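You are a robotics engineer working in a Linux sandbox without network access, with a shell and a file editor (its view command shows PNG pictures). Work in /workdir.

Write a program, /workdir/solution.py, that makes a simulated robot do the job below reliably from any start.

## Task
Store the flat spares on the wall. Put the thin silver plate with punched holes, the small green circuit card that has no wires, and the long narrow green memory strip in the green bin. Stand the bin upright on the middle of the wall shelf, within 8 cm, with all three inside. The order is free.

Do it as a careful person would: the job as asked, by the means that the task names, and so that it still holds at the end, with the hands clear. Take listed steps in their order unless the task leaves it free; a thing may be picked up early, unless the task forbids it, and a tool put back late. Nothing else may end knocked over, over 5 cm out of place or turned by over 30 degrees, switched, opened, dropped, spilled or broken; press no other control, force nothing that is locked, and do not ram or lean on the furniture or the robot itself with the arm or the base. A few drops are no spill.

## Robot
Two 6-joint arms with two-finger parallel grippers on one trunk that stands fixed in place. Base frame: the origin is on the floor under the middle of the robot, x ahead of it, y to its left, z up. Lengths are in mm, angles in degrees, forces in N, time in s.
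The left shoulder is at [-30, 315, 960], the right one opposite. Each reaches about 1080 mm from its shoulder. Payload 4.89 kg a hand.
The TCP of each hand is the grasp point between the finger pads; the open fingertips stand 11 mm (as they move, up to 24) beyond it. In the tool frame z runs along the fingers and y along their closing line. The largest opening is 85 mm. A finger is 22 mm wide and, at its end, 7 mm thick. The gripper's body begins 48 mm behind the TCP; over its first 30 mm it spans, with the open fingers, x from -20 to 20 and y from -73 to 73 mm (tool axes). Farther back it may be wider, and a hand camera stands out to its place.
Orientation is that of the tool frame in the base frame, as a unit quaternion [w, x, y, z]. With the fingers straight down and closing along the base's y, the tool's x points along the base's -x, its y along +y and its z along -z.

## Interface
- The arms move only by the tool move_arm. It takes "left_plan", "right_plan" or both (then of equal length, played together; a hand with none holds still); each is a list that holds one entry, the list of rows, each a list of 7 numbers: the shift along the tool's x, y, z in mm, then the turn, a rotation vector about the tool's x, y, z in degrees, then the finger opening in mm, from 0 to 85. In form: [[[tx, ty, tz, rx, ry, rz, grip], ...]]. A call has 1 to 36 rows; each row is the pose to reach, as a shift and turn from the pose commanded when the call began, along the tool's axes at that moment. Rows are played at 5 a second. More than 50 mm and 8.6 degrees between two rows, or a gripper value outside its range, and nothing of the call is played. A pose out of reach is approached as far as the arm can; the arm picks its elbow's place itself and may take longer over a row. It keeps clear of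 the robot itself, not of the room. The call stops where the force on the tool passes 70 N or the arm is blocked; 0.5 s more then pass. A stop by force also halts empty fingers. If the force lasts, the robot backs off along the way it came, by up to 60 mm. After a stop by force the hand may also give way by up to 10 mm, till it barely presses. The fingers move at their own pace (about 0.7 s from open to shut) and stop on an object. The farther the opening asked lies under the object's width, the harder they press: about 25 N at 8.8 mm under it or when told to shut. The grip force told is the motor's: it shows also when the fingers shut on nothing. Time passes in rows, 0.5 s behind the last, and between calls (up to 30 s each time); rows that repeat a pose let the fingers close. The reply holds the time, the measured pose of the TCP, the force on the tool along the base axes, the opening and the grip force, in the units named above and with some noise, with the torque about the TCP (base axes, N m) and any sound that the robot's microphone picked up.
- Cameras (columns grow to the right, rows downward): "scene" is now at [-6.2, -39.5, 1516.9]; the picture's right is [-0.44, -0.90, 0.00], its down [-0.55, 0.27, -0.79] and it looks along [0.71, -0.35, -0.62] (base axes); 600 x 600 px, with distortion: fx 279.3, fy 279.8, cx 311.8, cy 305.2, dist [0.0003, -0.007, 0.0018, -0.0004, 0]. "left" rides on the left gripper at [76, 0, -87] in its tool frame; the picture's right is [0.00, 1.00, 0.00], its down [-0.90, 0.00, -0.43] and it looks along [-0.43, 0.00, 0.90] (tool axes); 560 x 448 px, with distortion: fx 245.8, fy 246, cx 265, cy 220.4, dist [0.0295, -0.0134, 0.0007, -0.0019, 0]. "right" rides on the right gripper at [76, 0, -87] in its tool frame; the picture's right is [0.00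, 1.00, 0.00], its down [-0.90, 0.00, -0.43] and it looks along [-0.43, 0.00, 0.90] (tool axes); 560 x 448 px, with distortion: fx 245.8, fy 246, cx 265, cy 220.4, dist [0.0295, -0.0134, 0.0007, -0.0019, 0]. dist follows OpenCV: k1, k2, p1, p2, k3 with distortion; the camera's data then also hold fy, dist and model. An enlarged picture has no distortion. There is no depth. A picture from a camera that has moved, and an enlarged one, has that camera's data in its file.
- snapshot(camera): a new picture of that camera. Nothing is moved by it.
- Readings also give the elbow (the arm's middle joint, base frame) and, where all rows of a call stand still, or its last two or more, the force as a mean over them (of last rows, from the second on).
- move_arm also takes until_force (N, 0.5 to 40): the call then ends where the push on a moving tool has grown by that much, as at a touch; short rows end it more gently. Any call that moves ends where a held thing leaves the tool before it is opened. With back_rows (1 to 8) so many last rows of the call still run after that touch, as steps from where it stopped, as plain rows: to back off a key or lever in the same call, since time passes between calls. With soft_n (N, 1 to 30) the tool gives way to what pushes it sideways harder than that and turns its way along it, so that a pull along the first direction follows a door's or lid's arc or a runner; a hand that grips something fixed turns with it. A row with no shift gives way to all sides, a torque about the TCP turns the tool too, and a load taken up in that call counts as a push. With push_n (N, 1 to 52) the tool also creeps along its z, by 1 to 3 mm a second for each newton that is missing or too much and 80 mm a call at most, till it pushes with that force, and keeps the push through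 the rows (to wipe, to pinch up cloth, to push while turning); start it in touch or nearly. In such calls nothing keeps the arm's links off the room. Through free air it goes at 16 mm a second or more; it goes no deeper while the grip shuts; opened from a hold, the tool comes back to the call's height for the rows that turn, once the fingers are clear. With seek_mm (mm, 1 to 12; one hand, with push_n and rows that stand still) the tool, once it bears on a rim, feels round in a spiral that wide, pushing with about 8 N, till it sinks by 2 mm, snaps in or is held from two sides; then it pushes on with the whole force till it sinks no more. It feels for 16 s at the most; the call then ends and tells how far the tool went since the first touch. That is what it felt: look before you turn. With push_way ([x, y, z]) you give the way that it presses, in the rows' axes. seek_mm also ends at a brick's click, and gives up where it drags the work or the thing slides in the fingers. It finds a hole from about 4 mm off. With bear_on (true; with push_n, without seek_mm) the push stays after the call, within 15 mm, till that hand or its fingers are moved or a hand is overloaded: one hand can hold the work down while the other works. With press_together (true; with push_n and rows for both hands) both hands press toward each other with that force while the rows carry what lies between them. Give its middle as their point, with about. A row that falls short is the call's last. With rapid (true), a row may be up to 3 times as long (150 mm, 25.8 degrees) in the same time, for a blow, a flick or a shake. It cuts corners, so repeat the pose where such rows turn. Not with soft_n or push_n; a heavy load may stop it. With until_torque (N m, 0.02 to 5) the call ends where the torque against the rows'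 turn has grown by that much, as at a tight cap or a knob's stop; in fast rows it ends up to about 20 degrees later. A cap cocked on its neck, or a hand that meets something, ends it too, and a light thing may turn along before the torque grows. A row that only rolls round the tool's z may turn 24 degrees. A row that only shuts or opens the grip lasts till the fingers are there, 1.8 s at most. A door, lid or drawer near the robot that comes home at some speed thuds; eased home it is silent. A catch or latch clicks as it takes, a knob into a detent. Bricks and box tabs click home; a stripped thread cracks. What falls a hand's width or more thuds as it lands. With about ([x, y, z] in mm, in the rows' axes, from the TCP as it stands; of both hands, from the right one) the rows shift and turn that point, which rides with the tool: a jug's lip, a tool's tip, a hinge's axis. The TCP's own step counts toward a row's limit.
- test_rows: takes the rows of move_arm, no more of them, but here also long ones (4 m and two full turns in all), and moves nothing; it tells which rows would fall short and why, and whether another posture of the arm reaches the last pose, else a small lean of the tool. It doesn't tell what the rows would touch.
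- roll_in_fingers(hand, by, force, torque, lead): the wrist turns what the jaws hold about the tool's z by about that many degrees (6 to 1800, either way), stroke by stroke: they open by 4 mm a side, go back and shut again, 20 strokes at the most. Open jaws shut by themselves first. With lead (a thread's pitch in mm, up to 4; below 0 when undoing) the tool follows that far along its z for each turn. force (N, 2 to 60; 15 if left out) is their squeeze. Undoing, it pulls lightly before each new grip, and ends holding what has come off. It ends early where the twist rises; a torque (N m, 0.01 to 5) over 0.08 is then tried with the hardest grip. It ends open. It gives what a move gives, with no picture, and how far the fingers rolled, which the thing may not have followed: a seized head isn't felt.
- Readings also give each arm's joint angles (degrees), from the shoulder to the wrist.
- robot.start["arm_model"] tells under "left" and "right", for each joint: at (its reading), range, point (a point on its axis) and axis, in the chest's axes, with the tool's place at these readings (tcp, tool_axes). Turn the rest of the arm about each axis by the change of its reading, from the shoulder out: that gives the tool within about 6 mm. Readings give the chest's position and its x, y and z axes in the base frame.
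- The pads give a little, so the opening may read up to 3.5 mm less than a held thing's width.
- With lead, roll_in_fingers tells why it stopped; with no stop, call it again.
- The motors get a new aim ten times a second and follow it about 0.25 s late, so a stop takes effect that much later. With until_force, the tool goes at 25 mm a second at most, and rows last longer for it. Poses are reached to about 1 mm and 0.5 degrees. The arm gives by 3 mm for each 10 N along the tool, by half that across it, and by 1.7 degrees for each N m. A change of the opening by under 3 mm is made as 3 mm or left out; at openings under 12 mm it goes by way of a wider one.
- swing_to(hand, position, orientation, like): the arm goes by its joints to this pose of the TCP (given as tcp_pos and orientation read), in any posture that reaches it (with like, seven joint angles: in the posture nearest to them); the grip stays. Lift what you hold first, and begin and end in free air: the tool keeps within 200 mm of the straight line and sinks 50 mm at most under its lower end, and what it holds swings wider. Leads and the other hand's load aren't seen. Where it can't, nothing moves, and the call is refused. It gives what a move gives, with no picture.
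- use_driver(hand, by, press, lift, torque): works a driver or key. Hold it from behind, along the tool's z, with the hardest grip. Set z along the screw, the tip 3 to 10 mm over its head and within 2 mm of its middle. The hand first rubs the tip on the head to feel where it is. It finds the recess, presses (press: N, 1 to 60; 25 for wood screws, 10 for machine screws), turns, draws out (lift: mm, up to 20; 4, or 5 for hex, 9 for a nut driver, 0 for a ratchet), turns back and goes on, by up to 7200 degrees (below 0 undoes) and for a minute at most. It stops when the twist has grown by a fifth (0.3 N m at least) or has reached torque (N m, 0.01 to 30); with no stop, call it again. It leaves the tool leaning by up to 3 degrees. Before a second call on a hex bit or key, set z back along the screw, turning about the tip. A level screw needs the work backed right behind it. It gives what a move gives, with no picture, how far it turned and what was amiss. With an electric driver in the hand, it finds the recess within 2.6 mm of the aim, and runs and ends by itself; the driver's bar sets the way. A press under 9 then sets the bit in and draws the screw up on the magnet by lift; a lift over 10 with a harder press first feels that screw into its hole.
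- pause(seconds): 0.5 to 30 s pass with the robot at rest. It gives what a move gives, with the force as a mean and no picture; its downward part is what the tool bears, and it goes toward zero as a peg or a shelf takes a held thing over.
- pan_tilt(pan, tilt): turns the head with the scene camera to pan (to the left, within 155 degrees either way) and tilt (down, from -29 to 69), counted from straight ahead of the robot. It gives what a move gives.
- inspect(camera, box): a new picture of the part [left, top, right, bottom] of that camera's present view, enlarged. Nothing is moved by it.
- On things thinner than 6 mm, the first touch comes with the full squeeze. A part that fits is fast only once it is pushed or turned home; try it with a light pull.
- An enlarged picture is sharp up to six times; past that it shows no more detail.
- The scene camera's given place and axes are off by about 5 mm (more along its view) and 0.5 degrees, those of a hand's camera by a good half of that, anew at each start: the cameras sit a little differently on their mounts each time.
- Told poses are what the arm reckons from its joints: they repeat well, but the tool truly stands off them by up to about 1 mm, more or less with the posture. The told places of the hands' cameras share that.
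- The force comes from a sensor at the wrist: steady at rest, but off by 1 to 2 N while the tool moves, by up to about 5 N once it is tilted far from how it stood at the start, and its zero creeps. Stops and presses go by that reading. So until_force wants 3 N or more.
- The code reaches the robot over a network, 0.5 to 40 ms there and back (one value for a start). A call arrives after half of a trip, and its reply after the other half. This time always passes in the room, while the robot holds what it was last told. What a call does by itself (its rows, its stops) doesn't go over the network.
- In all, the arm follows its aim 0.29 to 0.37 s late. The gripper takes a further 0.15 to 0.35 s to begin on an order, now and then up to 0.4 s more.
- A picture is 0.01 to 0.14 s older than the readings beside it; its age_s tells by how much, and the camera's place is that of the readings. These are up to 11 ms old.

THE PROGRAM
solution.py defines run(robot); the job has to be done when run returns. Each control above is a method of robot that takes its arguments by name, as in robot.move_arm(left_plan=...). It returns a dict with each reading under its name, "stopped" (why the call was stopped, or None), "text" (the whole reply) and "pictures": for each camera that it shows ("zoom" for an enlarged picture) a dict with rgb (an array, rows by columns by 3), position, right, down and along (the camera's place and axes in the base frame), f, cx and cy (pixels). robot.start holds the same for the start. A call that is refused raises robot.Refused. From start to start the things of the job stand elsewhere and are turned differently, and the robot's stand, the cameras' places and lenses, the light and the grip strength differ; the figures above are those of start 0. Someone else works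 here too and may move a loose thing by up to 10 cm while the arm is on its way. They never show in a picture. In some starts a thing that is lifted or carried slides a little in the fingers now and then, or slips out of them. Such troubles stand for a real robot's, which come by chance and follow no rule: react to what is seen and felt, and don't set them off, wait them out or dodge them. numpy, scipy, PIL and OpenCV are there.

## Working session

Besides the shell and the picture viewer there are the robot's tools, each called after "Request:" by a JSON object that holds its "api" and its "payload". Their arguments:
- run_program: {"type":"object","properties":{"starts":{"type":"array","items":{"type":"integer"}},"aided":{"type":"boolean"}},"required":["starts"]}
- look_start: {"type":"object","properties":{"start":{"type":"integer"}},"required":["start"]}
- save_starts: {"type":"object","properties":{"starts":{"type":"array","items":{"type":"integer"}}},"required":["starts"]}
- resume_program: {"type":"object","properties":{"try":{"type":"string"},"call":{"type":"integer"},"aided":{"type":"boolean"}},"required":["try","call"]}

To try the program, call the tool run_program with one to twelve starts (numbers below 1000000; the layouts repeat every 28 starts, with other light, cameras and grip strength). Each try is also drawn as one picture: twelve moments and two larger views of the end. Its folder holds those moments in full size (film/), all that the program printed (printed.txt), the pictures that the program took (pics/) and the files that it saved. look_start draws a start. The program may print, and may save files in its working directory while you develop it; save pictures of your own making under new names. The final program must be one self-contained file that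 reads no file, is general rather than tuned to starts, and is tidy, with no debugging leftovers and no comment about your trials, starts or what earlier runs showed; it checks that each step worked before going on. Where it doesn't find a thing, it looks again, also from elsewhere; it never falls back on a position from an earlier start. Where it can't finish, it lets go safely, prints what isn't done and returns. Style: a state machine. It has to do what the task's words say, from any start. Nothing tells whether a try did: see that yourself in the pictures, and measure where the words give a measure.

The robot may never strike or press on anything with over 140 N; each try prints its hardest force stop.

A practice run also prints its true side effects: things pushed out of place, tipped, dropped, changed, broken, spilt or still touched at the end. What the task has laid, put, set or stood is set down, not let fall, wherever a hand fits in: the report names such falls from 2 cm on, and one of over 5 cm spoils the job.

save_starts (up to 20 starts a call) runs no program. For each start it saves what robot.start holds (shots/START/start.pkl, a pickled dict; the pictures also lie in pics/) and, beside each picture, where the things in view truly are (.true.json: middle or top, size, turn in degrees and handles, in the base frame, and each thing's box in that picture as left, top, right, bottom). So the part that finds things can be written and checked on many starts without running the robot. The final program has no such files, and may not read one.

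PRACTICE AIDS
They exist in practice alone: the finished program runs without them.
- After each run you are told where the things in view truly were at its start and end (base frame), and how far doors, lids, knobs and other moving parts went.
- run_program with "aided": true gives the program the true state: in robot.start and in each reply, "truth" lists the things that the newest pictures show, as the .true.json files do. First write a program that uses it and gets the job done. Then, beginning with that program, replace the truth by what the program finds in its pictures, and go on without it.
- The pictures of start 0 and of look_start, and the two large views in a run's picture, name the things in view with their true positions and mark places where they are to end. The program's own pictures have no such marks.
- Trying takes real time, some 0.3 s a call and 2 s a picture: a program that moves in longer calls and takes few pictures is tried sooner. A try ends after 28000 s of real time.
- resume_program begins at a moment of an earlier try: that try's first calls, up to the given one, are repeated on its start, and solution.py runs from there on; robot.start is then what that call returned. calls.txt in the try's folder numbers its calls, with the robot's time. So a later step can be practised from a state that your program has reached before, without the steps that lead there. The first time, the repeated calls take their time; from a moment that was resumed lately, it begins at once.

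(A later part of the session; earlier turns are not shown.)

View /tmp/m.png

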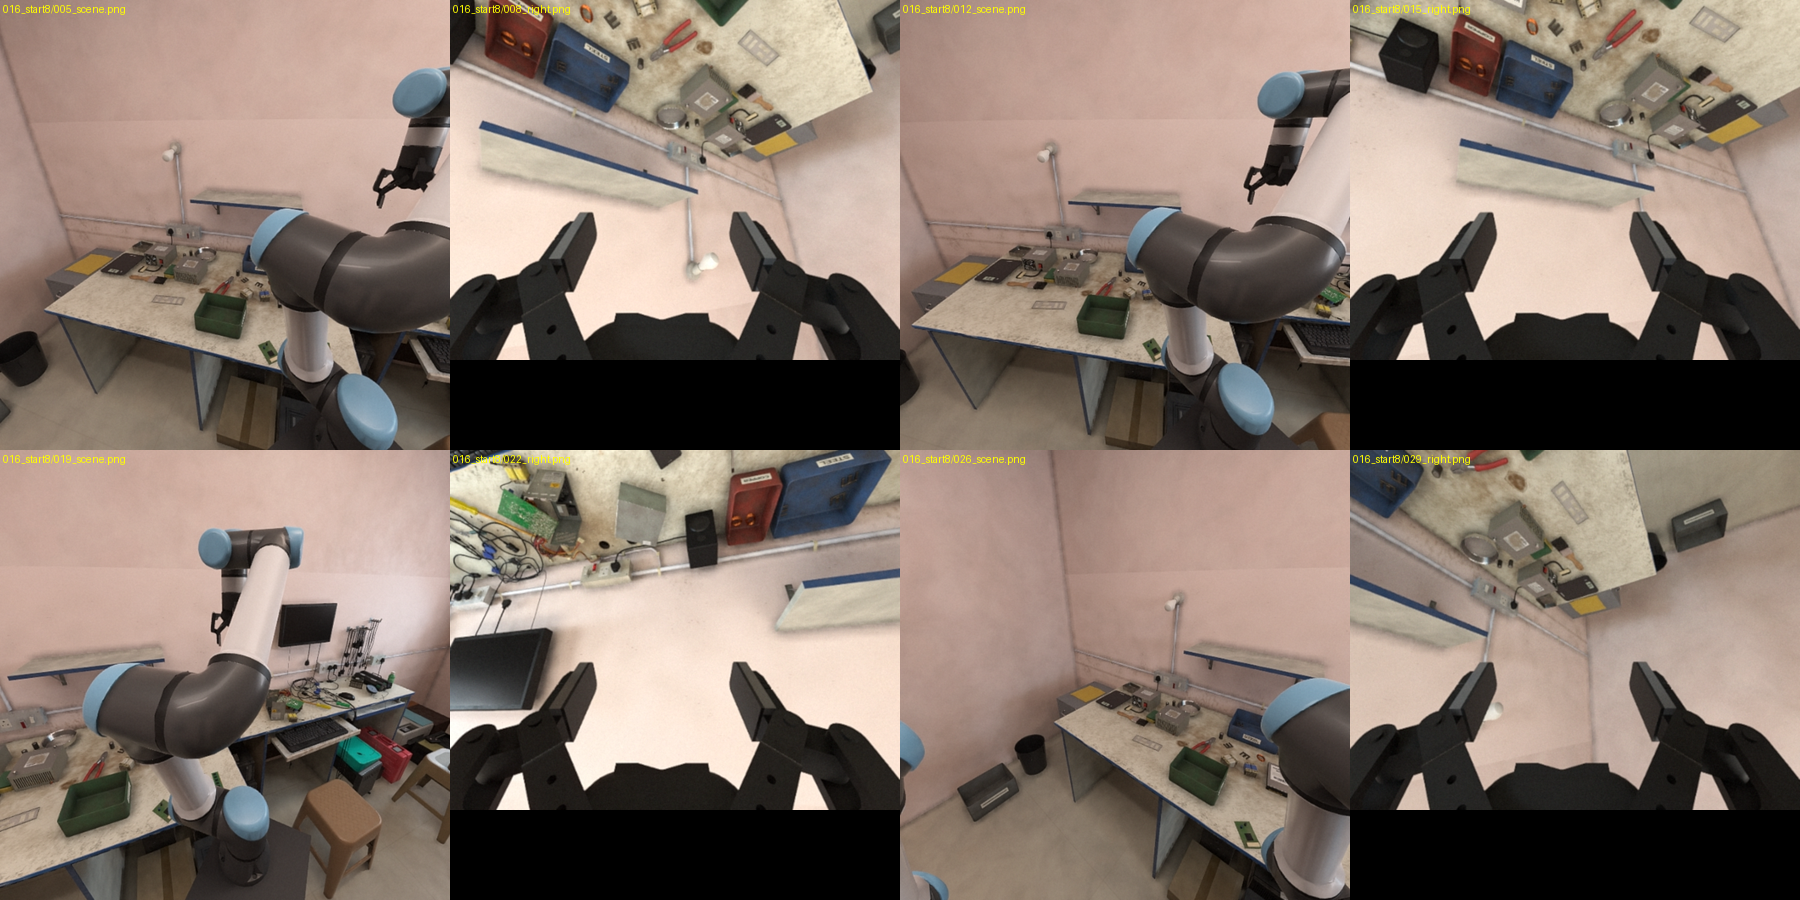

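```bash
cd /workdir && grep -v '^     test' runs/016_start15/trace.txt | awk '/== survey/{p=1} /== choose/{p=0} p' | grep "find " | cut -c1-150;  grep -v '^     test' runs/016_start15/trace.txt | awk '/== measure_edge memory/{p=1} p' | grep -v fit_bin | head -75 | cut -c1-160; grep -B3 '!! FIND_PART' runs/016_start15/trace.txt | cut -c1-200
```

```text
    find silver plate [348.9, 222.4, 753.0] yaw 219.1 score 0.82 ERR [-0.1, 0.4, -7.0] 0.1 tilt 0
    find silver plate [354.5, 227.8, 753.0] yaw 219.2 score 0.76 ERR [5.5, 5.8, -7.0] 0.2 tilt 0
    find memory strip [309.2, -266.7, 753.0] yaw 356.8 score 0.82 ERR [0.2, -6.7, -7.0] -0.2 tilt 0
    find memory strip [310.0, -260.8, 753.0] yaw 356.0 score 0.85 ERR [1.0, -0.8, -7.0] -1.0 tilt 0
    find circuit card [385.3, -548.4, 753.0] yaw 347.2 score 0.83 ERR [-0.7, -9.4, -7.0] 2.2 tilt 0
    find circuit card [384.0, -540.0, 753.0] yaw 345.4 score 0.85 ERR [-2.0, -1.0, -7.0] 0.4 tilt 0
== measure_edge memory strip cpu 11
     44 t97.3 r n8 [192.5, -203.6, 1008.8] F[0.8, -0.4, -1.6] w85.2/0.0
     45 snapshot #9
    find_edge  [226.8, -121.7, 760.7] yaw -90.7 score 0.30 spots -280..140 (44)
== find_bench_end memory strip cpu 12
     47 t100.8 r n13 [372.2, -430.0, 1010.9] F[0.7, 0.3, 0.9] w85.2/0.1
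     48 snapshot #10
    find_edge  [378.5, -282.3, 760.7] yaw -4.3 score 0.04 spots -65..-65 (1)
== approach_part memory strip cpu 12
     50 t104.5 r n13 [342.0, -260.7, 960.1] F[0.6, -0.6, -1.9] w85.2/0.0
     51 snapshot #11
    fit memory strip [306.7, -262.0, 756.9] yaw 355.9 score 0.78 ERR [-2.3, -2.0, -3.1] -1.1 tilt 0
    identify memory strip [306.7, -262.2, 756.9] yaw 355.9 score 0.87 ERR [-2.3, -2.2, -3.1] -1.1 tilt 0
!! The memory strip lies where no hand gets at it.
== choose_part memory strip cpu 13
== measure_edge circuit card cpu 13
== approach_part circuit card cpu 13
     53 t107.6 r n9 [415.8, -540.0, 960.0] F[0.4, -0.6, -1.9] w85.2/0.0
     54 snapshot #12
    find_edge  [381.0, -255.9, 760.7] yaw -5.5 score 0.04 spots -70..-65 (2)
    fit circuit card [210.0, -714.0, 760.7] yaw 0.0 score -1.00 ERR [-176.0, -175.0, 0.7] 15.0 tilt 0
    identify circuit card none
== find_part circuit card cpu 13
     56 t109.3 r n4 [416.0, -539.7, 1041.0] F[0.5, -0.6, -2.1] w85.2/0.0
     57 snapshot #13
    find circuit card [313.9, -229.4, 760.7] yaw 347.7 score 0.21 ERR [-72.1, 309.6, 0.7] 2.7 tilt 0
     59 t112.0 r n5 [446.0, -404.1, 1040.5] F[0.7, -1.0, -1.7] w85.2/0.0
     60 snapshot #14
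    find circuit card [280.9, -209.2, 760.7] yaw 626.3 score 0.07 ERR [-105.1, 329.8, 0.7] -78.7 tilt 0
     62 t115.2 r n8 [448.3, -124.1, 1040.9] F[0.5, -0.8, -1.9] w85.2/0.0
     63 snapshot #15
    find circuit card [558.0, -221.0, 760.7] yaw 231.1 score 0.23 ERR [172.0, 318.0, 0.7] 66.1 tilt 0
     65 t118.3 r n8 [452.4, 156.0, 1041.1] F[0.5, -0.6, -1.9] w85.2/0.1
     66 snapshot #16
    find circuit card [618.7, 280.6, 760.7] yaw 273.4 score 0.55 ERR [232.7, 819.6, 0.7] -71.6 tilt 0
     68 t121.6 r n9 [440.2, 407.9, 1040.2] F[-0.1, -0.6, -2.3] w85.2/0.1
     69 snapshot #17
    find_bin  [684.0, 876.3, 760.7] yaw -3.0 score 0.90 ERR [304.0, 996.3, 0.7] 87.0 tilt 0
    find circuit card [631.5, 277.6, 760.7] yaw 362.2 score 0.59 ERR [245.5, 816.6, 0.7] 17.2 tilt 0
     70 t129.7 r n32 [219.9, -697.7, 1356.0] F[0.2, -0.2, -0.3] w85.2/0.1
     71 pan_tilt #17
     72 snapshot #18
    find_bin  [383.8, -119.0, 760.7] yaw 89.7 score 0.95 ERR [3.8, 1.0, 0.7] -0.3 tilt 0
    find circuit card [309.3, -225.6, 760.7] yaw 349.9 score 0.37 ERR [-76.7, 313.4, 0.7] 4.9 tilt 0
     73 pan_tilt #18
     74 snapshot #19
    find circuit card [307.1, -224.9, 760.7] yaw 349.0 score 0.39 ERR [-78.9, 314.1, 0.7] 4.0 tilt 0
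!! The circuit card is nowhere to be seen.
== choose_part circuit card cpu 20
== measure_edge memory strip cpu 20
     76 t141.0 l n29 [197.0, -204.7, 1010.2] F[0.7, -0.1, -1.3] w85.2/0.0
     77 snapshot #20
    find_edge  [231.3, -121.7, 760.7] yaw -90.1 score 0.25 spots -280..135 (43)
== find_bench_end memory strip cpu 21
== approach_part memory strip cpu 21
     79 t143.2 l n6 [339.5, -261.2, 960.7] F[0.2, 0.1, -1.1] w85.2/0.0
     80 snapshot #21
    fit memory strip [315.6, -239.7, 753.2] yaw 355.6 score 0.43 ERR [6.6, 20.3, -6.8] -1.4 tilt 0
    identify memory strip none
== find_part memory strip cpu 21
     82 t145.1 l n4 [338.0, -263.1, 1040.7] F[0.0, 0.2, -1.4] w85.2/0.1
     83 snapshot #22
    find memory strip [312.8, -240.1, 760.7] yaw 355.7 score 0.47 ERR [3.8, 19.9, 0.7] -1.3 tilt 0
     85 t148.7 l n9 [437.6, -373.8, 1041.3] F[-1.1, 0.3, -1.0] w85.2/0.0
     86 snapshot #23
    find memory strip [406.3, -237.5, 760.7] yaw 11.2 score 0.19 ERR [97.3, 22.5, 0.7] 14.2 tilt 0
     88 t152.2 l n9 [453.1, -122.7, 1040.2] F[0.6, 0.0, -1.0] w85.2/0.0
     89 snapshot #24
    find memory strip [530.3, -225.0, 760.7] yaw 58.1 score 0.24 ERR [221.3, 35.0, 0.7] 61.1 tilt 0
     91 t155.7 l n9 [455.7, 157.9, 1041.0] F[-0.1, 0.1, -0.9] w85.2/0.1
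     92 snapshot #25
    find memory strip [664.0, 257.0, 760.7] yaw 1.9 score 0.55 ERR [355.0, 517.0, 0.7] 4.9 tilt 0
     94 t159.1 l n8 [454.9, 438.5, 1040.8] F[0.6, -0.3, -1.7] w85.2/0.0
     95 snapshot #26
    find_bin  none
    fit_bin  [382.3, -115.7, 760.7] yaw 88.9 score 0.64 ERR [2.3, 4.3, 0.7] -1.1 tilt 0
    find circuit card [579.9, -172.0, 760.7] yaw 414.3 score 0.35 ERR [193.9, 367.0, 0.7] 69.3 tilt 0
     256 t399.6 l n32 [212.9, 696.8, 1356.8] F[-1.4, 0.7, -0.1] w85.2/0.1
!! FIND_PART: the left hand didn't get through
```

```bash
cd /workdir && for s in 0 2 11; do echo "-- $s"; grep -v '^     test' runs/016_start$s/trace.txt | awk '/^==/{p=($2~/grip_p|carry_p/ && $4~/card/)} p' | cut -c1-150; done;  for s in 0 2 5 11; do echo "-- $s"; grep -v '^     test' runs/016_start$s/trace.txt | awk '/^==/{p=($2~/shift/)} p||/identify (s|m)/||/find_edge/' | cut -c1-170; done
```

```text
-- 0
== grip_part circuit card cpu 17
     101 t208.6 r n2 [316.4, -516.1, 919.3] F[-0.5, 0.0, -0.1] w68.5/0.0
     102 t217.2 r n24 [316.1, -515.0, 778.4] F[-0.6, 0.4, 0.6] w68.5/0.2 stopped in row 23 (right hand): touch
     103 t218.3 r n2 [315.7, -514.7, 786.4] F[-0.3, 0.8, -1.1] w68.5/0.0
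     104 t220.8 r n3 [315.7, -514.7, 786.4] F[-0.2, 0.9, -0.8] w40.0/14.7
== carry_part circuit card cpu 17
     105 t223.6 r n12 [337.7, -536.2, 956.5] F[-1.0, 0.4, -0.6] w33.2/0.0 heard: thud stopped in row 12 (right hand): the held thing left the tool; th
!! The circuit card slipped out of the fingers.
== grip_part circuit card cpu 19
     116 t236.7 r n2 [337.8, -537.8, 919.7] F[0.0, 1.0, 0.0] w68.5/0.0
     117 t245.2 r n24 [338.3, -539.0, 778.3] F[-0.1, 0.0, 0.4] w68.5/0.0 stopped in row 23 (right hand): touch
     118 t246.3 r n2 [337.4, -538.4, 786.3] F[-0.7, 0.7, -1.4] w68.5/0.1
     119 t248.8 r n3 [337.4, -538.4, 786.4] F[-0.6, 0.4, -1.4] w40.0/15.0
== carry_part circuit card cpu 19
     120 t251.7 r n11 [337.1, -537.1, 956.4] F[-0.2, 0.7, -1.0] w40.0/14.6
     122 t254.6 r n11 [651.0, -316.3, 955.4] F[-0.5, 0.7, -1.4] w40.0/15.1
     123 snapshot #21
    fit_bin  [607.5, -353.3, 759.8] yaw 44.7 score 0.99 ERR [-0.5, -0.3, -0.2] -0.3 tilt 0
-- 2
== grip_part circuit card cpu 17
     142 t223.8 r n3 [480.3, -512.8, 920.5] F[-1.0, -0.8, 0.8] w68.0/0.0
     143 t232.2 r n24 [479.4, -513.8, 778.7] F[-0.1, -0.3, 1.4] w68.0/0.1 stopped in row 22 (right hand): touch
     144 t233.3 r n2 [479.5, -513.1, 786.6] F[-0.7, 0.1, 0.4] w68.0/0.1
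     145 t235.2 r n3 [479.4, -513.1, 786.7] F[-0.5, 0.2, 0.6] w40.5/25.6
== carry_part circuit card cpu 17
     146 t238.1 r n11 [479.7, -513.6, 956.0] F[-0.6, -0.2, 0.2] w33.6/0.1 heard: thud stopped in row 11 (right hand): the held thing left the tool; th
!! The circuit card slipped out of the fingers.
== grip_part circuit card cpu 19
     157 t248.4 r n2 [476.6, -517.8, 918.7] F[-0.9, -0.1, 0.8] w68.5/0.1
     158 t257.0 r n24 [477.0, -518.2, 778.1] F[-0.5, -0.4, 1.3] w68.5/0.7 stopped in row 23 (right hand): touch
     159 t258.1 r n2 [475.5, -517.5, 786.3] F[-0.7, 0.2, 0.1] w68.5/0.1
     160 t260.6 r n3 [475.5, -517.5, 786.4] F[-0.5, 0.3, 0.5] w40.5/23.9
== carry_part circuit card cpu 19
     161 t263.6 r n11 [476.3, -517.6, 956.0] F[-0.7, -0.3, -0.2] w40.5/23.8
     163 t267.9 r n18 [378.5, -217.5, 955.5] F[0.6, -0.7, 0.0] w40.5/24.8
     164 snapshot #21
    fit_bin  [377.3, -218.8, 759.6] yaw 90.5 score 0.98 ERR [-2.7, 1.2, -0.4] 0.5 tilt 0
-- 11
== grip_part circuit card cpu 15
     89 t186.4 r n2 [440.3, -635.4, 920.7] F[0.4, -0.1, 0.5] w68.4/0.0
     90 t195.1 r n24 [438.7, -635.4, 778.5] F[0.2, 0.6, 1.0] w68.4/0.2 stopped in row 24 (right hand): touch
     91 t196.2 r n2 [439.2, -635.2, 786.5] F[-0.3, 0.3, 0.1] w68.4/0.0
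     92 t198.8 r n3 [439.1, -635.1, 786.6] F[-0.1, 0.2, 0.3] w40.3/18.2
== carry_part circuit card cpu 15
     93 t200.4 r n11 [439.5, -635.1, 872.6] F[0.1, 0.3, 0.4] w32.8/0.0 stopped in row 6 (right hand): the held thing left the tool; the commanded 
!! The circuit card slipped out of the fingers.
== grip_part circuit card cpu 17
     105 t213.6 r n2 [449.2, -634.7, 920.2] F[0.3, 0.1, 1.1] w67.9/0.0
     106 t222.2 r n24 [449.4, -634.4, 778.9] F[-0.3, 0.9, 2.4] w67.9/0.0 stopped in row 23 (right hand): touch
     107 t223.3 r n2 [449.4, -634.3, 786.9] F[-0.5, 0.3, 0.8] w67.9/0.0
     108 t225.9 r n3 [449.4, -634.3, 787.0] F[-0.5, 0.0, 0.7] w40.3/18.3
== carry_part circuit card cpu 17
     109 t227.4 r n11 [450.2, -634.8, 863.1] F[0.1, 0.0, 0.2] w33.1/0.0 stopped in row 5 (right hand): the held thing left the tool; the commanded 
!! The circuit card slipped out of the fingers.
== grip_part circuit card cpu 19
     121 t240.8 r n3 [450.8, -637.3, 920.1] F[-0.2, -0.1, 0.7] w68.4/0.1
     122 t249.5 r n24 [450.5, -637.0, 778.9] F[0.1, 0.5, 1.8] w68.4/0.2 stopped in row 23 (right hand): touch
     123 t250.6 r n2 [450.7, -637.0, 786.1] F[0.6, 0.4, 0.0] w68.4/0.1
     124 t253.1 r n3 [450.7, -637.0, 786.2] F[0.6, 0.3, -0.2] w40.0/17.6
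== carry_part circuit card cpu 19
     125 t256.0 r n11 [450.5, -636.6, 957.3] F[0.1, 0.4, -0.3] w40.0/17.7
     127 t259.0 r n11 [644.4, -314.0, 955.4] F[-0.1, -0.2, 0.4] w40.0/17.3
     128 snapshot #22
    fit_bin  [610.6, -353.2, 760.2] yaw 44.9 score 0.99 ERR [2.6, -0.2, 0.2] -0.1 tilt 0
-- 0
    find_edge  [497.2, -256.0, 772.8] yaw -135.4 score 0.40 spots -320..205 (106)
    find_edge  [492.7, -251.4, 772.8] yaw -135.4 score 0.10 spots -320..-150 (35)
    identify silver plate [825.9, -62.2, 761.3] yaw 1.6 score 0.87 ERR [-1.1, 0.8, 1.3] -0.4 tilt 0
== shift_part silver plate cpu 10
     18 t34.2 r n2 [831.2, -62.0, 920.6] F[-0.8, 0.4, 0.7] w61.2/0.1
     19 t42.9 r n34 [832.3, -61.1, 783.3] F[-0.8, -0.8, 2.5] w61.2/0.4 stopped in row 23 (right hand): touch
     20 t45.2 r n6 [832.1, -60.9, 786.4] F[-1.1, 0.9, 4.4] w42.8/1.3
     21 t47.3 r n3 [832.1, -60.9, 786.6] F[-0.5, -0.1, -0.3] w61.6/0.1
     22 t49.4 r n7 [833.2, -59.9, 919.0] F[-0.5, 0.3, -0.3] w61.6/0.0
    identify silver plate [877.2, -7.7, 761.1] yaw 3.9 score 0.86 ERR [0.2, 0.3, 1.1] -0.1 tilt 0
    identify silver plate [876.3, -8.1, 761.2] yaw 3.9 score 0.86 ERR [-0.7, -0.1, 1.2] -0.1 tilt 0
== shift_part silver plate cpu 12
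     31 t56.8 r n2 [882.1, -8.0, 921.5] F[-1.2, -0.3, 0.6] w61.2/0.1
     32 t65.7 r n34 [882.1, -6.9, 780.8] F[-0.7, -0.2, 1.2] w61.2/0.1 stopped in row 24 (right hand): touch
     33 t68.4 r n6 [882.2, -6.8, 783.4] F[-0.9, -0.6, 4.3] w48.0/14.8
     34 t72.9 r n19 [740.1, -47.2, 783.5] F[-1.2, 0.8, 0.7] w48.0/14.3
     35 t74.5 r n3 [740.1, -47.2, 783.4] F[-1.3, 0.6, 0.2] w61.2/0.1
     36 t76.6 r n7 [739.6, -47.1, 919.6] F[-1.3, 0.3, -1.0] w61.2/0.0
    find_edge  [492.3, -251.1, 759.7] yaw -135.4 score 0.31 spots -320..-105 (44)
    identify silver plate [738.3, -44.2, 758.6] yaw 314.7 score 0.83 ERR [2.3, -1.2, -1.4] -0.3 tilt 0
    find_edge  [494.8, -253.6, 759.7] yaw -135.4 score 0.11 spots 185..320 (28)
    identify memory strip [375.9, -738.9, 760.5] yaw 40.3 score 0.87 ERR [-0.1, -0.9, 0.5] -0.7 tilt 0
== shift_part memory strip cpu 15
     63 t125.1 r n2 [375.7, -739.6, 920.2] F[-0.7, 2.2, -0.8] w43.5/0.1
     64 t132.8 r n24 [375.5, -740.0, 784.6] F[-0.8, 2.2, 0.6] w43.5/0.3 stopped in row 18 (right hand): touch
     65 t135.4 r n6 [375.9, -739.3, 786.1] F[-0.2, 3.8, 5.3] w29.3/9.0
     66 t143.3 r n36 [378.8, -399.1, 786.2] F[1.6, 0.7, -1.2] w29.3/8.5
     67 t144.8 r n4 [378.0, -398.7, 788.1] F[1.6, -0.3, -0.4] w29.3/7.7
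     68 t146.7 r n3 [378.0, -398.6, 788.1] F[1.4, 0.1, -0.5] w43.3/0.0
     69 t148.8 r n7 [377.8, -398.5, 919.1] F[1.5, 0.1, -1.8] w43.3/0.1
    find_edge  [494.4, -253.2, 759.8] yaw -135.2 score 0.36 spots -75..320 (80)
    identify memory strip [371.4, -392.6, 757.9] yaw 316.6 score 0.85 ERR [0.4, -0.6, -2.1] -0.4 tilt 0
    identify memory strip none
    identify silver plate none
-- 2
    find_edge  [242.6, -236.4, 745.0] yaw -89.3 score 0.27 spots -320..160 (97)
    find_edge  [228.1, -236.3, 745.0] yaw -90.1 score 0.24 spots -195..180 (41)
    identify silver plate [403.2, 0.6, 760.8] yaw 330.4 score 0.90 ERR [-2.8, -1.4, 0.8] 0.4 tilt 0
== shift_part silver plate cpu 10
     18 t35.4 r n2 [401.3, 1.8, 920.7] F[1.2, -1.0, 0.6] w61.2/0.2
     19 t44.0 r n34 [401.5, 2.4, 781.6] F[1.6, -0.8, 0.7] w61.2/0.0 stopped in row 23 (right hand): touch
     20 t46.7 r n6 [402.1, 1.9, 784.0] F[2.1, -1.5, 3.3] w48.0/20.2
     21 t51.2 r n19 [247.9, -40.7, 785.6] F[0.9, -0.4, 4.4] w47.6/16.5
     22 t52.9 r n3 [247.8, -40.9, 784.8] F[0.6, 0.5, 1.3] w61.2/0.0
     23 t54.9 r n7 [248.2, -40.6, 920.3] F[0.3, 0.1, 0.6] w61.2/0.1
    find_edge  [225.6, -236.3, 759.8] yaw -89.9 score 0.46 spots -320..15 (68)
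    identify silver plate [252.6, -43.0, 758.6] yaw 0.1 score 0.86 ERR [-1.4, -2.0, -1.4] 0.1 tilt 0
    find_edge  [225.1, -236.3, 759.8] yaw -89.9 score 0.16 spots 155..320 (34)
    find_edge  [375.6, -774.5, 759.8] yaw -0.1 score 0.18 spots -45..50 (20)
    identify memory strip [406.8, -670.6, 759.7] yaw 346.8 score 0.89 ERR [0.8, -4.6, -0.3] -0.2 tilt 0
== shift_part memory strip cpu 13
     69 t113.8 r n13 [406.3, -670.7, 920.1] F[0.9, -0.2, 0.7] w43.3/0.1
     70 t121.5 r n24 [405.9, -670.2, 784.6] F[1.1, -0.1, 2.2] w43.3/0.2 stopped in row 18 (right hand): touch
     71 t124.9 r n6 [406.8, -670.6, 786.0] F[0.3, 0.1, 4.1] w28.8/12.4
     72 t129.9 r n23 [404.9, -751.5, 788.4] F[1.1, -1.1, 0.5] w24.8/0.0 stopped in row 23 (right hand): the held thing left the tool; the commanded
     73 t131.9 r n3 [404.9, -751.5, 788.4] F[1.2, -1.1, 0.4] w42.8/0.1
     74 t134.0 r n7 [404.9, -751.3, 919.8] F[1.1, -1.2, 0.4] w42.8/0.1
    identify memory strip [402.1, -748.8, 762.2] yaw 273.6 score 0.88 ERR [-2.9, 1.2, 2.2] 0.6 tilt 0
== shift_part memory strip cpu 14
     91 t137.5 r n2 [401.8, -747.8, 919.3] F[1.4, -0.9, 0.3] w42.8/0.0
     92 t145.0 r n24 [402.3, -748.7, 784.6] F[1.0, -0.9, 1.7] w42.8/0.0 stopped in row 17 (right hand): touch
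     93 t147.5 r n6 [402.3, -749.4, 786.1] F[0.9, -0.6, 4.2] w29.3/13.6
     94 t150.4 r n11 [405.6, -751.6, 786.8] F[1.3, -0.6, 0.3] w29.3/13.7
     95 t152.1 r n3 [405.6, -751.6, 786.9] F[1.2, -0.5, 0.3] w43.3/0.1
     96 t154.1 r n7 [406.2, -751.1, 919.9] F[1.0, -0.7, 0.3] w43.3/0.1
    identify memory strip [402.1, -750.7, 762.4] yaw 270.4 score 0.87 ERR [-3.9, 1.3, 2.4] 0.4 tilt 0
== shift_part memory strip cpu 15
     113 t158.9 r n2 [402.3, -749.8, 919.7] F[1.8, -0.7, 0.6] w43.3/0.1
     114 t166.4 r n24 [402.2, -750.9, 784.4] F[1.6, -0.6, 1.3] w43.3/0.4 stopped in row 17 (right hand): touch
     115 t169.5 r n6 [402.0, -751.1, 786.1] F[2.6, -1.5, 3.6] w29.3/14.0
     116 t172.3 r n11 [405.9, -751.5, 787.1] F[1.2, -1.4, 0.3] w29.3/13.7
     117 t174.0 r n3 [405.9, -751.5, 787.2] F[0.8, -1.3, 0.5] w42.8/0.0
     118 t176.1 r n7 [405.7, -751.5, 919.5] F[1.2, -0.8, 0.0] w42.8/0.0
    find_edge  [375.6, -774.0, 759.6] yaw 0.1 score 0.27 spots -80..115 (40)
    identify memory strip [406.5, -754.6, 758.4] yaw 268.9 score 0.86 ERR [0.5, -2.6, -1.6] -0.1 tilt 0
    identify silver plate none
    identify memory strip none
-- 5
    find_edge  [283.9, -182.0, 752.9] yaw -89.6 score 0.44 spots -320..210 (107)
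    find_edge  [282.4, -182.0, 752.9] yaw -90.4 score 0.23 spots -285..85 (36)
    identify silver plate [378.1, 206.8, 765.3] yaw 242.6 score 0.87 ERR [3.1, -2.2, 5.3] -0.4 tilt 0
== shift_part silver plate cpu 10
     18 t37.0 r n2 [376.5, 205.6, 925.6] F[0.7, -1.4, 0.2] w61.2/0.0
     19 t46.4 r n34 [377.2, 204.3, 781.3] F[0.7, -1.8, 0.8] w61.2/0.2 stopped in row 27 (right hand): touch
     20 t49.0 r n6 [377.7, 205.0, 784.0] F[1.7, -0.2, 3.3] w48.1/29.4
     21 t53.4 r n19 [303.1, 102.0, 785.0] F[-0.5, -1.5, 0.9] w48.1/29.3
     22 t55.0 r n3 [303.1, 102.0, 785.0] F[-0.6, -1.4, 0.9] w60.9/0.0
     23 t57.0 r n7 [303.2, 102.4, 919.8] F[-1.3, -1.7, 0.3] w60.9/0.1
    find_edge  [277.9, -182.0, 759.5] yaw -90.4 score 0.39 spots -320..-70 (51)
    identify silver plate [298.5, 99.0, 772.6] yaw 178.9 score 0.84 ERR [-6.5, -3.0, 12.6] -0.1 tilt 0
    find_edge  [282.4, -182.0, 759.5] yaw -90.2 score 0.25 spots -175..240 (43)
    find_edge  none
    find_edge  [430.6, -718.4, 759.5] yaw -0.2 score 0.20 spots -55..55 (23)
    identify memory strip [336.1, -498.6, 765.8] yaw -1.1 score 0.87 ERR [1.1, -4.6, 5.8] -0.1 tilt 0
== shift_part memory strip cpu 13
     57 t110.8 r n2 [336.6, -498.4, 920.3] F[-1.0, -1.6, 1.0] w43.2/0.0
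     58 t118.4 r n24 [334.8, -498.6, 784.6] F[-0.2, -1.6, 1.6] w43.2/0.1 stopped in row 17 (right hand): touch
     59 t121.4 r n6 [335.5, -498.9, 786.0] F[-1.0, -1.4, 3.9] w29.3/19.1
     60 t127.7 r n31 [374.8, -696.0, 788.7] F[-1.4, 0.3, 0.6] w26.1/0.6 stopped in row 28 (right hand): the held thing left the tool; the commanded
     61 t129.1 r n3 [374.8, -696.1, 788.7] F[-1.6, 0.4, 0.5] w42.9/0.0
     62 t131.1 r n7 [375.1, -695.9, 920.0] F[-1.5, 0.0, -0.3] w42.9/0.0
    identify memory strip [371.8, -698.6, 766.5] yaw 296.9 score 0.89 ERR [-3.2, -2.6, 6.5] -0.1 tilt 0
== shift_part memory strip cpu 14
     73 t134.8 r n3 [371.4, -698.1, 919.2] F[-1.5, -0.1, 0.4] w43.2/0.2
     74 t142.4 r n24 [371.6, -699.3, 784.6] F[-1.7, -0.1, 1.4] w43.2/0.0 stopped in row 18 (right hand): touch
     75 t145.0 r n6 [371.4, -698.8, 785.9] F[-1.7, 0.2, 3.4] w29.3/18.4
     76 t147.8 r n11 [375.9, -696.0, 786.1] F[-1.4, 1.0, -0.2] w29.3/18.7
     77 t149.6 r n3 [375.9, -696.0, 786.1] F[-1.5, 1.2, -0.2] w42.9/0.1
     78 t151.6 r n7 [375.2, -695.3, 920.6] F[-1.7, 0.6, -0.1] w42.9/0.1
    find_edge  [430.6, -720.9, 759.8] yaw -0.2 score 0.27 spots -85..115 (41)
    identify memory strip [378.6, -694.9, 764.3] yaw 268.9 score 0.86 ERR [2.6, -1.9, 4.3] -0.1 tilt 0
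    identify memory strip none
    identify silver plate none
-- 11
    find_edge  [501.3, -264.1, 748.2] yaw -135.0 score 0.34 spots -320..190 (103)
    find_edge  [494.0, -256.6, 748.2] yaw -135.4 score 0.14 spots -320..-140 (37)
    identify silver plate [849.2, -129.3, 761.6] yaw 207.1 score 0.85 ERR [0.2, -1.3, 1.6] -0.9 tilt 0
== shift_part silver plate cpu 10
     18 t34.7 r n2 [854.7, -126.7, 921.3] F[0.4, -0.1, -0.3] w61.2/0.1
     19 t43.5 r n34 [853.5, -127.0, 781.5] F[0.3, 0.3, 1.4] w61.2/0.3 stopped in row 24 (right hand): touch
     20 t46.4 r n6 [853.6, -127.0, 784.1] F[-0.1, 0.1, 3.7] w48.1/18.1
     21 t51.7 r n23 [741.3, -51.9, 784.0] F[0.7, -0.3, 1.1] w48.1/17.8
     22 t53.4 r n3 [741.3, -51.9, 783.9] F[0.7, -0.4, 0.9] w61.2/0.1
     23 t55.5 r n7 [741.3, -52.0, 920.8] F[0.9, -0.3, 0.3] w61.2/0.0
    find_edge  [492.2, -254.9, 760.4] yaw -135.2 score 0.34 spots -320..-105 (44)
    identify silver plate [735.9, -46.2, 763.5] yaw 134.4 score 0.86 ERR [-2.1, 2.8, 3.5] -0.6 tilt 0
    find_edge  [492.6, -255.2, 760.4] yaw -135.0 score 0.25 spots -180..250 (87)
    identify memory strip [313.2, -497.9, 760.0] yaw 268.7 score 0.88 ERR [-0.8, 0.1, 0.0] -0.3 tilt 0
== shift_part memory strip cpu 13
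     50 t104.0 r n2 [313.7, -496.8, 920.4] F[0.1, -0.1, -0.5] w43.5/0.0
     51 t111.6 r n24 [313.0, -498.1, 784.8] F[-0.3, 0.3, -0.6] w43.5/0.0 stopped in row 18 (right hand): touch
     52 t114.3 r n6 [313.1, -498.3, 786.1] F[-0.8, -0.9, 4.5] w29.3/12.4
     53 t116.5 r n19 [355.0, -432.1, 787.8] F[-0.9, 0.2, -0.7] w24.4/0.0 stopped in row 9 (right hand): the held thing left the tool; the commanded 
     54 t118.2 r n3 [354.7, -432.3, 787.8] F[-0.1, 0.3, -0.5] w43.2/0.1
     55 t120.3 r n7 [354.4, -432.1, 919.7] F[0.0, 0.7, -1.4] w43.2/0.1
    identify memory strip [350.7, -433.2, 760.9] yaw 268.2 score 0.88 ERR [-1.3, -0.2, 0.9] 0.2 tilt 0
== shift_part memory strip cpu 14
     60 t124.8 r n2 [350.7, -432.7, 920.0] F[0.4, 0.5, -0.6] w43.5/0.1
     61 t132.3 r n24 [350.8, -433.2, 785.0] F[-0.1, 0.3, -0.3] w43.5/0.0 stopped in row 17 (right hand): touch
     62 t134.8 r n6 [351.2, -433.8, 786.3] F[1.8, 1.2, 5.6] w29.3/10.6
     63 t138.5 r n15 [387.4, -390.2, 786.5] F[-0.6, 0.5, -0.5] w29.3/11.1
     64 t140.2 r n3 [387.3, -390.2, 786.5] F[-0.5, 0.7, -0.5] w43.2/0.1
     65 t142.3 r n7 [386.7, -390.0, 920.1] F[-0.4, 0.0, -0.8] w43.2/0.0
    find_edge  [492.9, -255.6, 760.2] yaw -135.0 score 0.45 spots -85..320 (82)
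    identify memory strip [386.3, -390.8, 760.3] yaw 315.1 score 0.87 ERR [-0.7, -0.8, 0.3] 0.1 tilt 0
    identify silver plate none
    identify memory strip none
```

```bash
cd /workdir && cat runs/016_*/trace.txt | grep '^     test' | sed 's/row [0-9, ]*(row [0-9]*//; s/short by.*//' | sort | uniq -c | sort -rn | head; grep -A3 "identify memory strip \[402.1, -748.8" runs/016_start2/trace.txt | cut -c1-250; grep -B5 "identify memory strip \[406.5" runs/016_start2/trace.txt | cut -c1-250
```

```text
     37      test r right hand would fall short: : joint 6 at its end (1 is at the shoulder); 
      8      test r right hand would fall short: : joint 6 at its end (1 is at the shoulder); sho
      2      test l left hand would fall short: : the arm would meet the other arm; 
    identify memory strip [402.1, -748.8, 762.2] yaw 273.6 score 0.88 ERR [-2.9, 1.2, 2.2] 0.6 tilt 0
     test r right hand would fall short: row 8, 9, 10, 11, 12, 13, 14, 15, 16, 17, 18, 19, 20 (row 8: joint 6 at its end (1 is at the shoulder); short by 2.0 mm a
     test r right hand would fall short: row 8, 9, 10, 11, 12, 13, 14, 15, 16, 17, 18, 19, 20 (row 8: joint 6 at its end (1 is at the shoulder); short by 2.0 mm a
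     test r right hand would fall short: row 8, 9, 10, 11, 12, 13, 14, 15, 16, 17, 18, 19, 20 (row 8: joint 6 at its end (1 is at the shoulder); short by 2.0 mm a
     120 t181.7 r n24 [405.7, -791.8, 919.9] F[-0.4, 0.0, 0.6] w85.3/0.1
     121 snapshot #14
    find_edge  [375.6, -774.0, 759.6] yaw 0.1 score 0.27 spots -80..115 (40)
    fit_bin  [378.1, -221.9, 759.6] yaw 90.3 score 0.00 ERR [-1.9, -1.9, -0.4] 0.3 tilt 0
    fit memory strip [406.2, -754.5, 758.4] yaw 268.6 score 0.75 ERR [0.2, -2.5, -1.6] -0.4 tilt 0
    identify memory strip [406.5, -754.6, 758.4] yaw 268.9 score 0.86 ERR [0.5, -2.6, -1.6] -0.1 tilt 0
```

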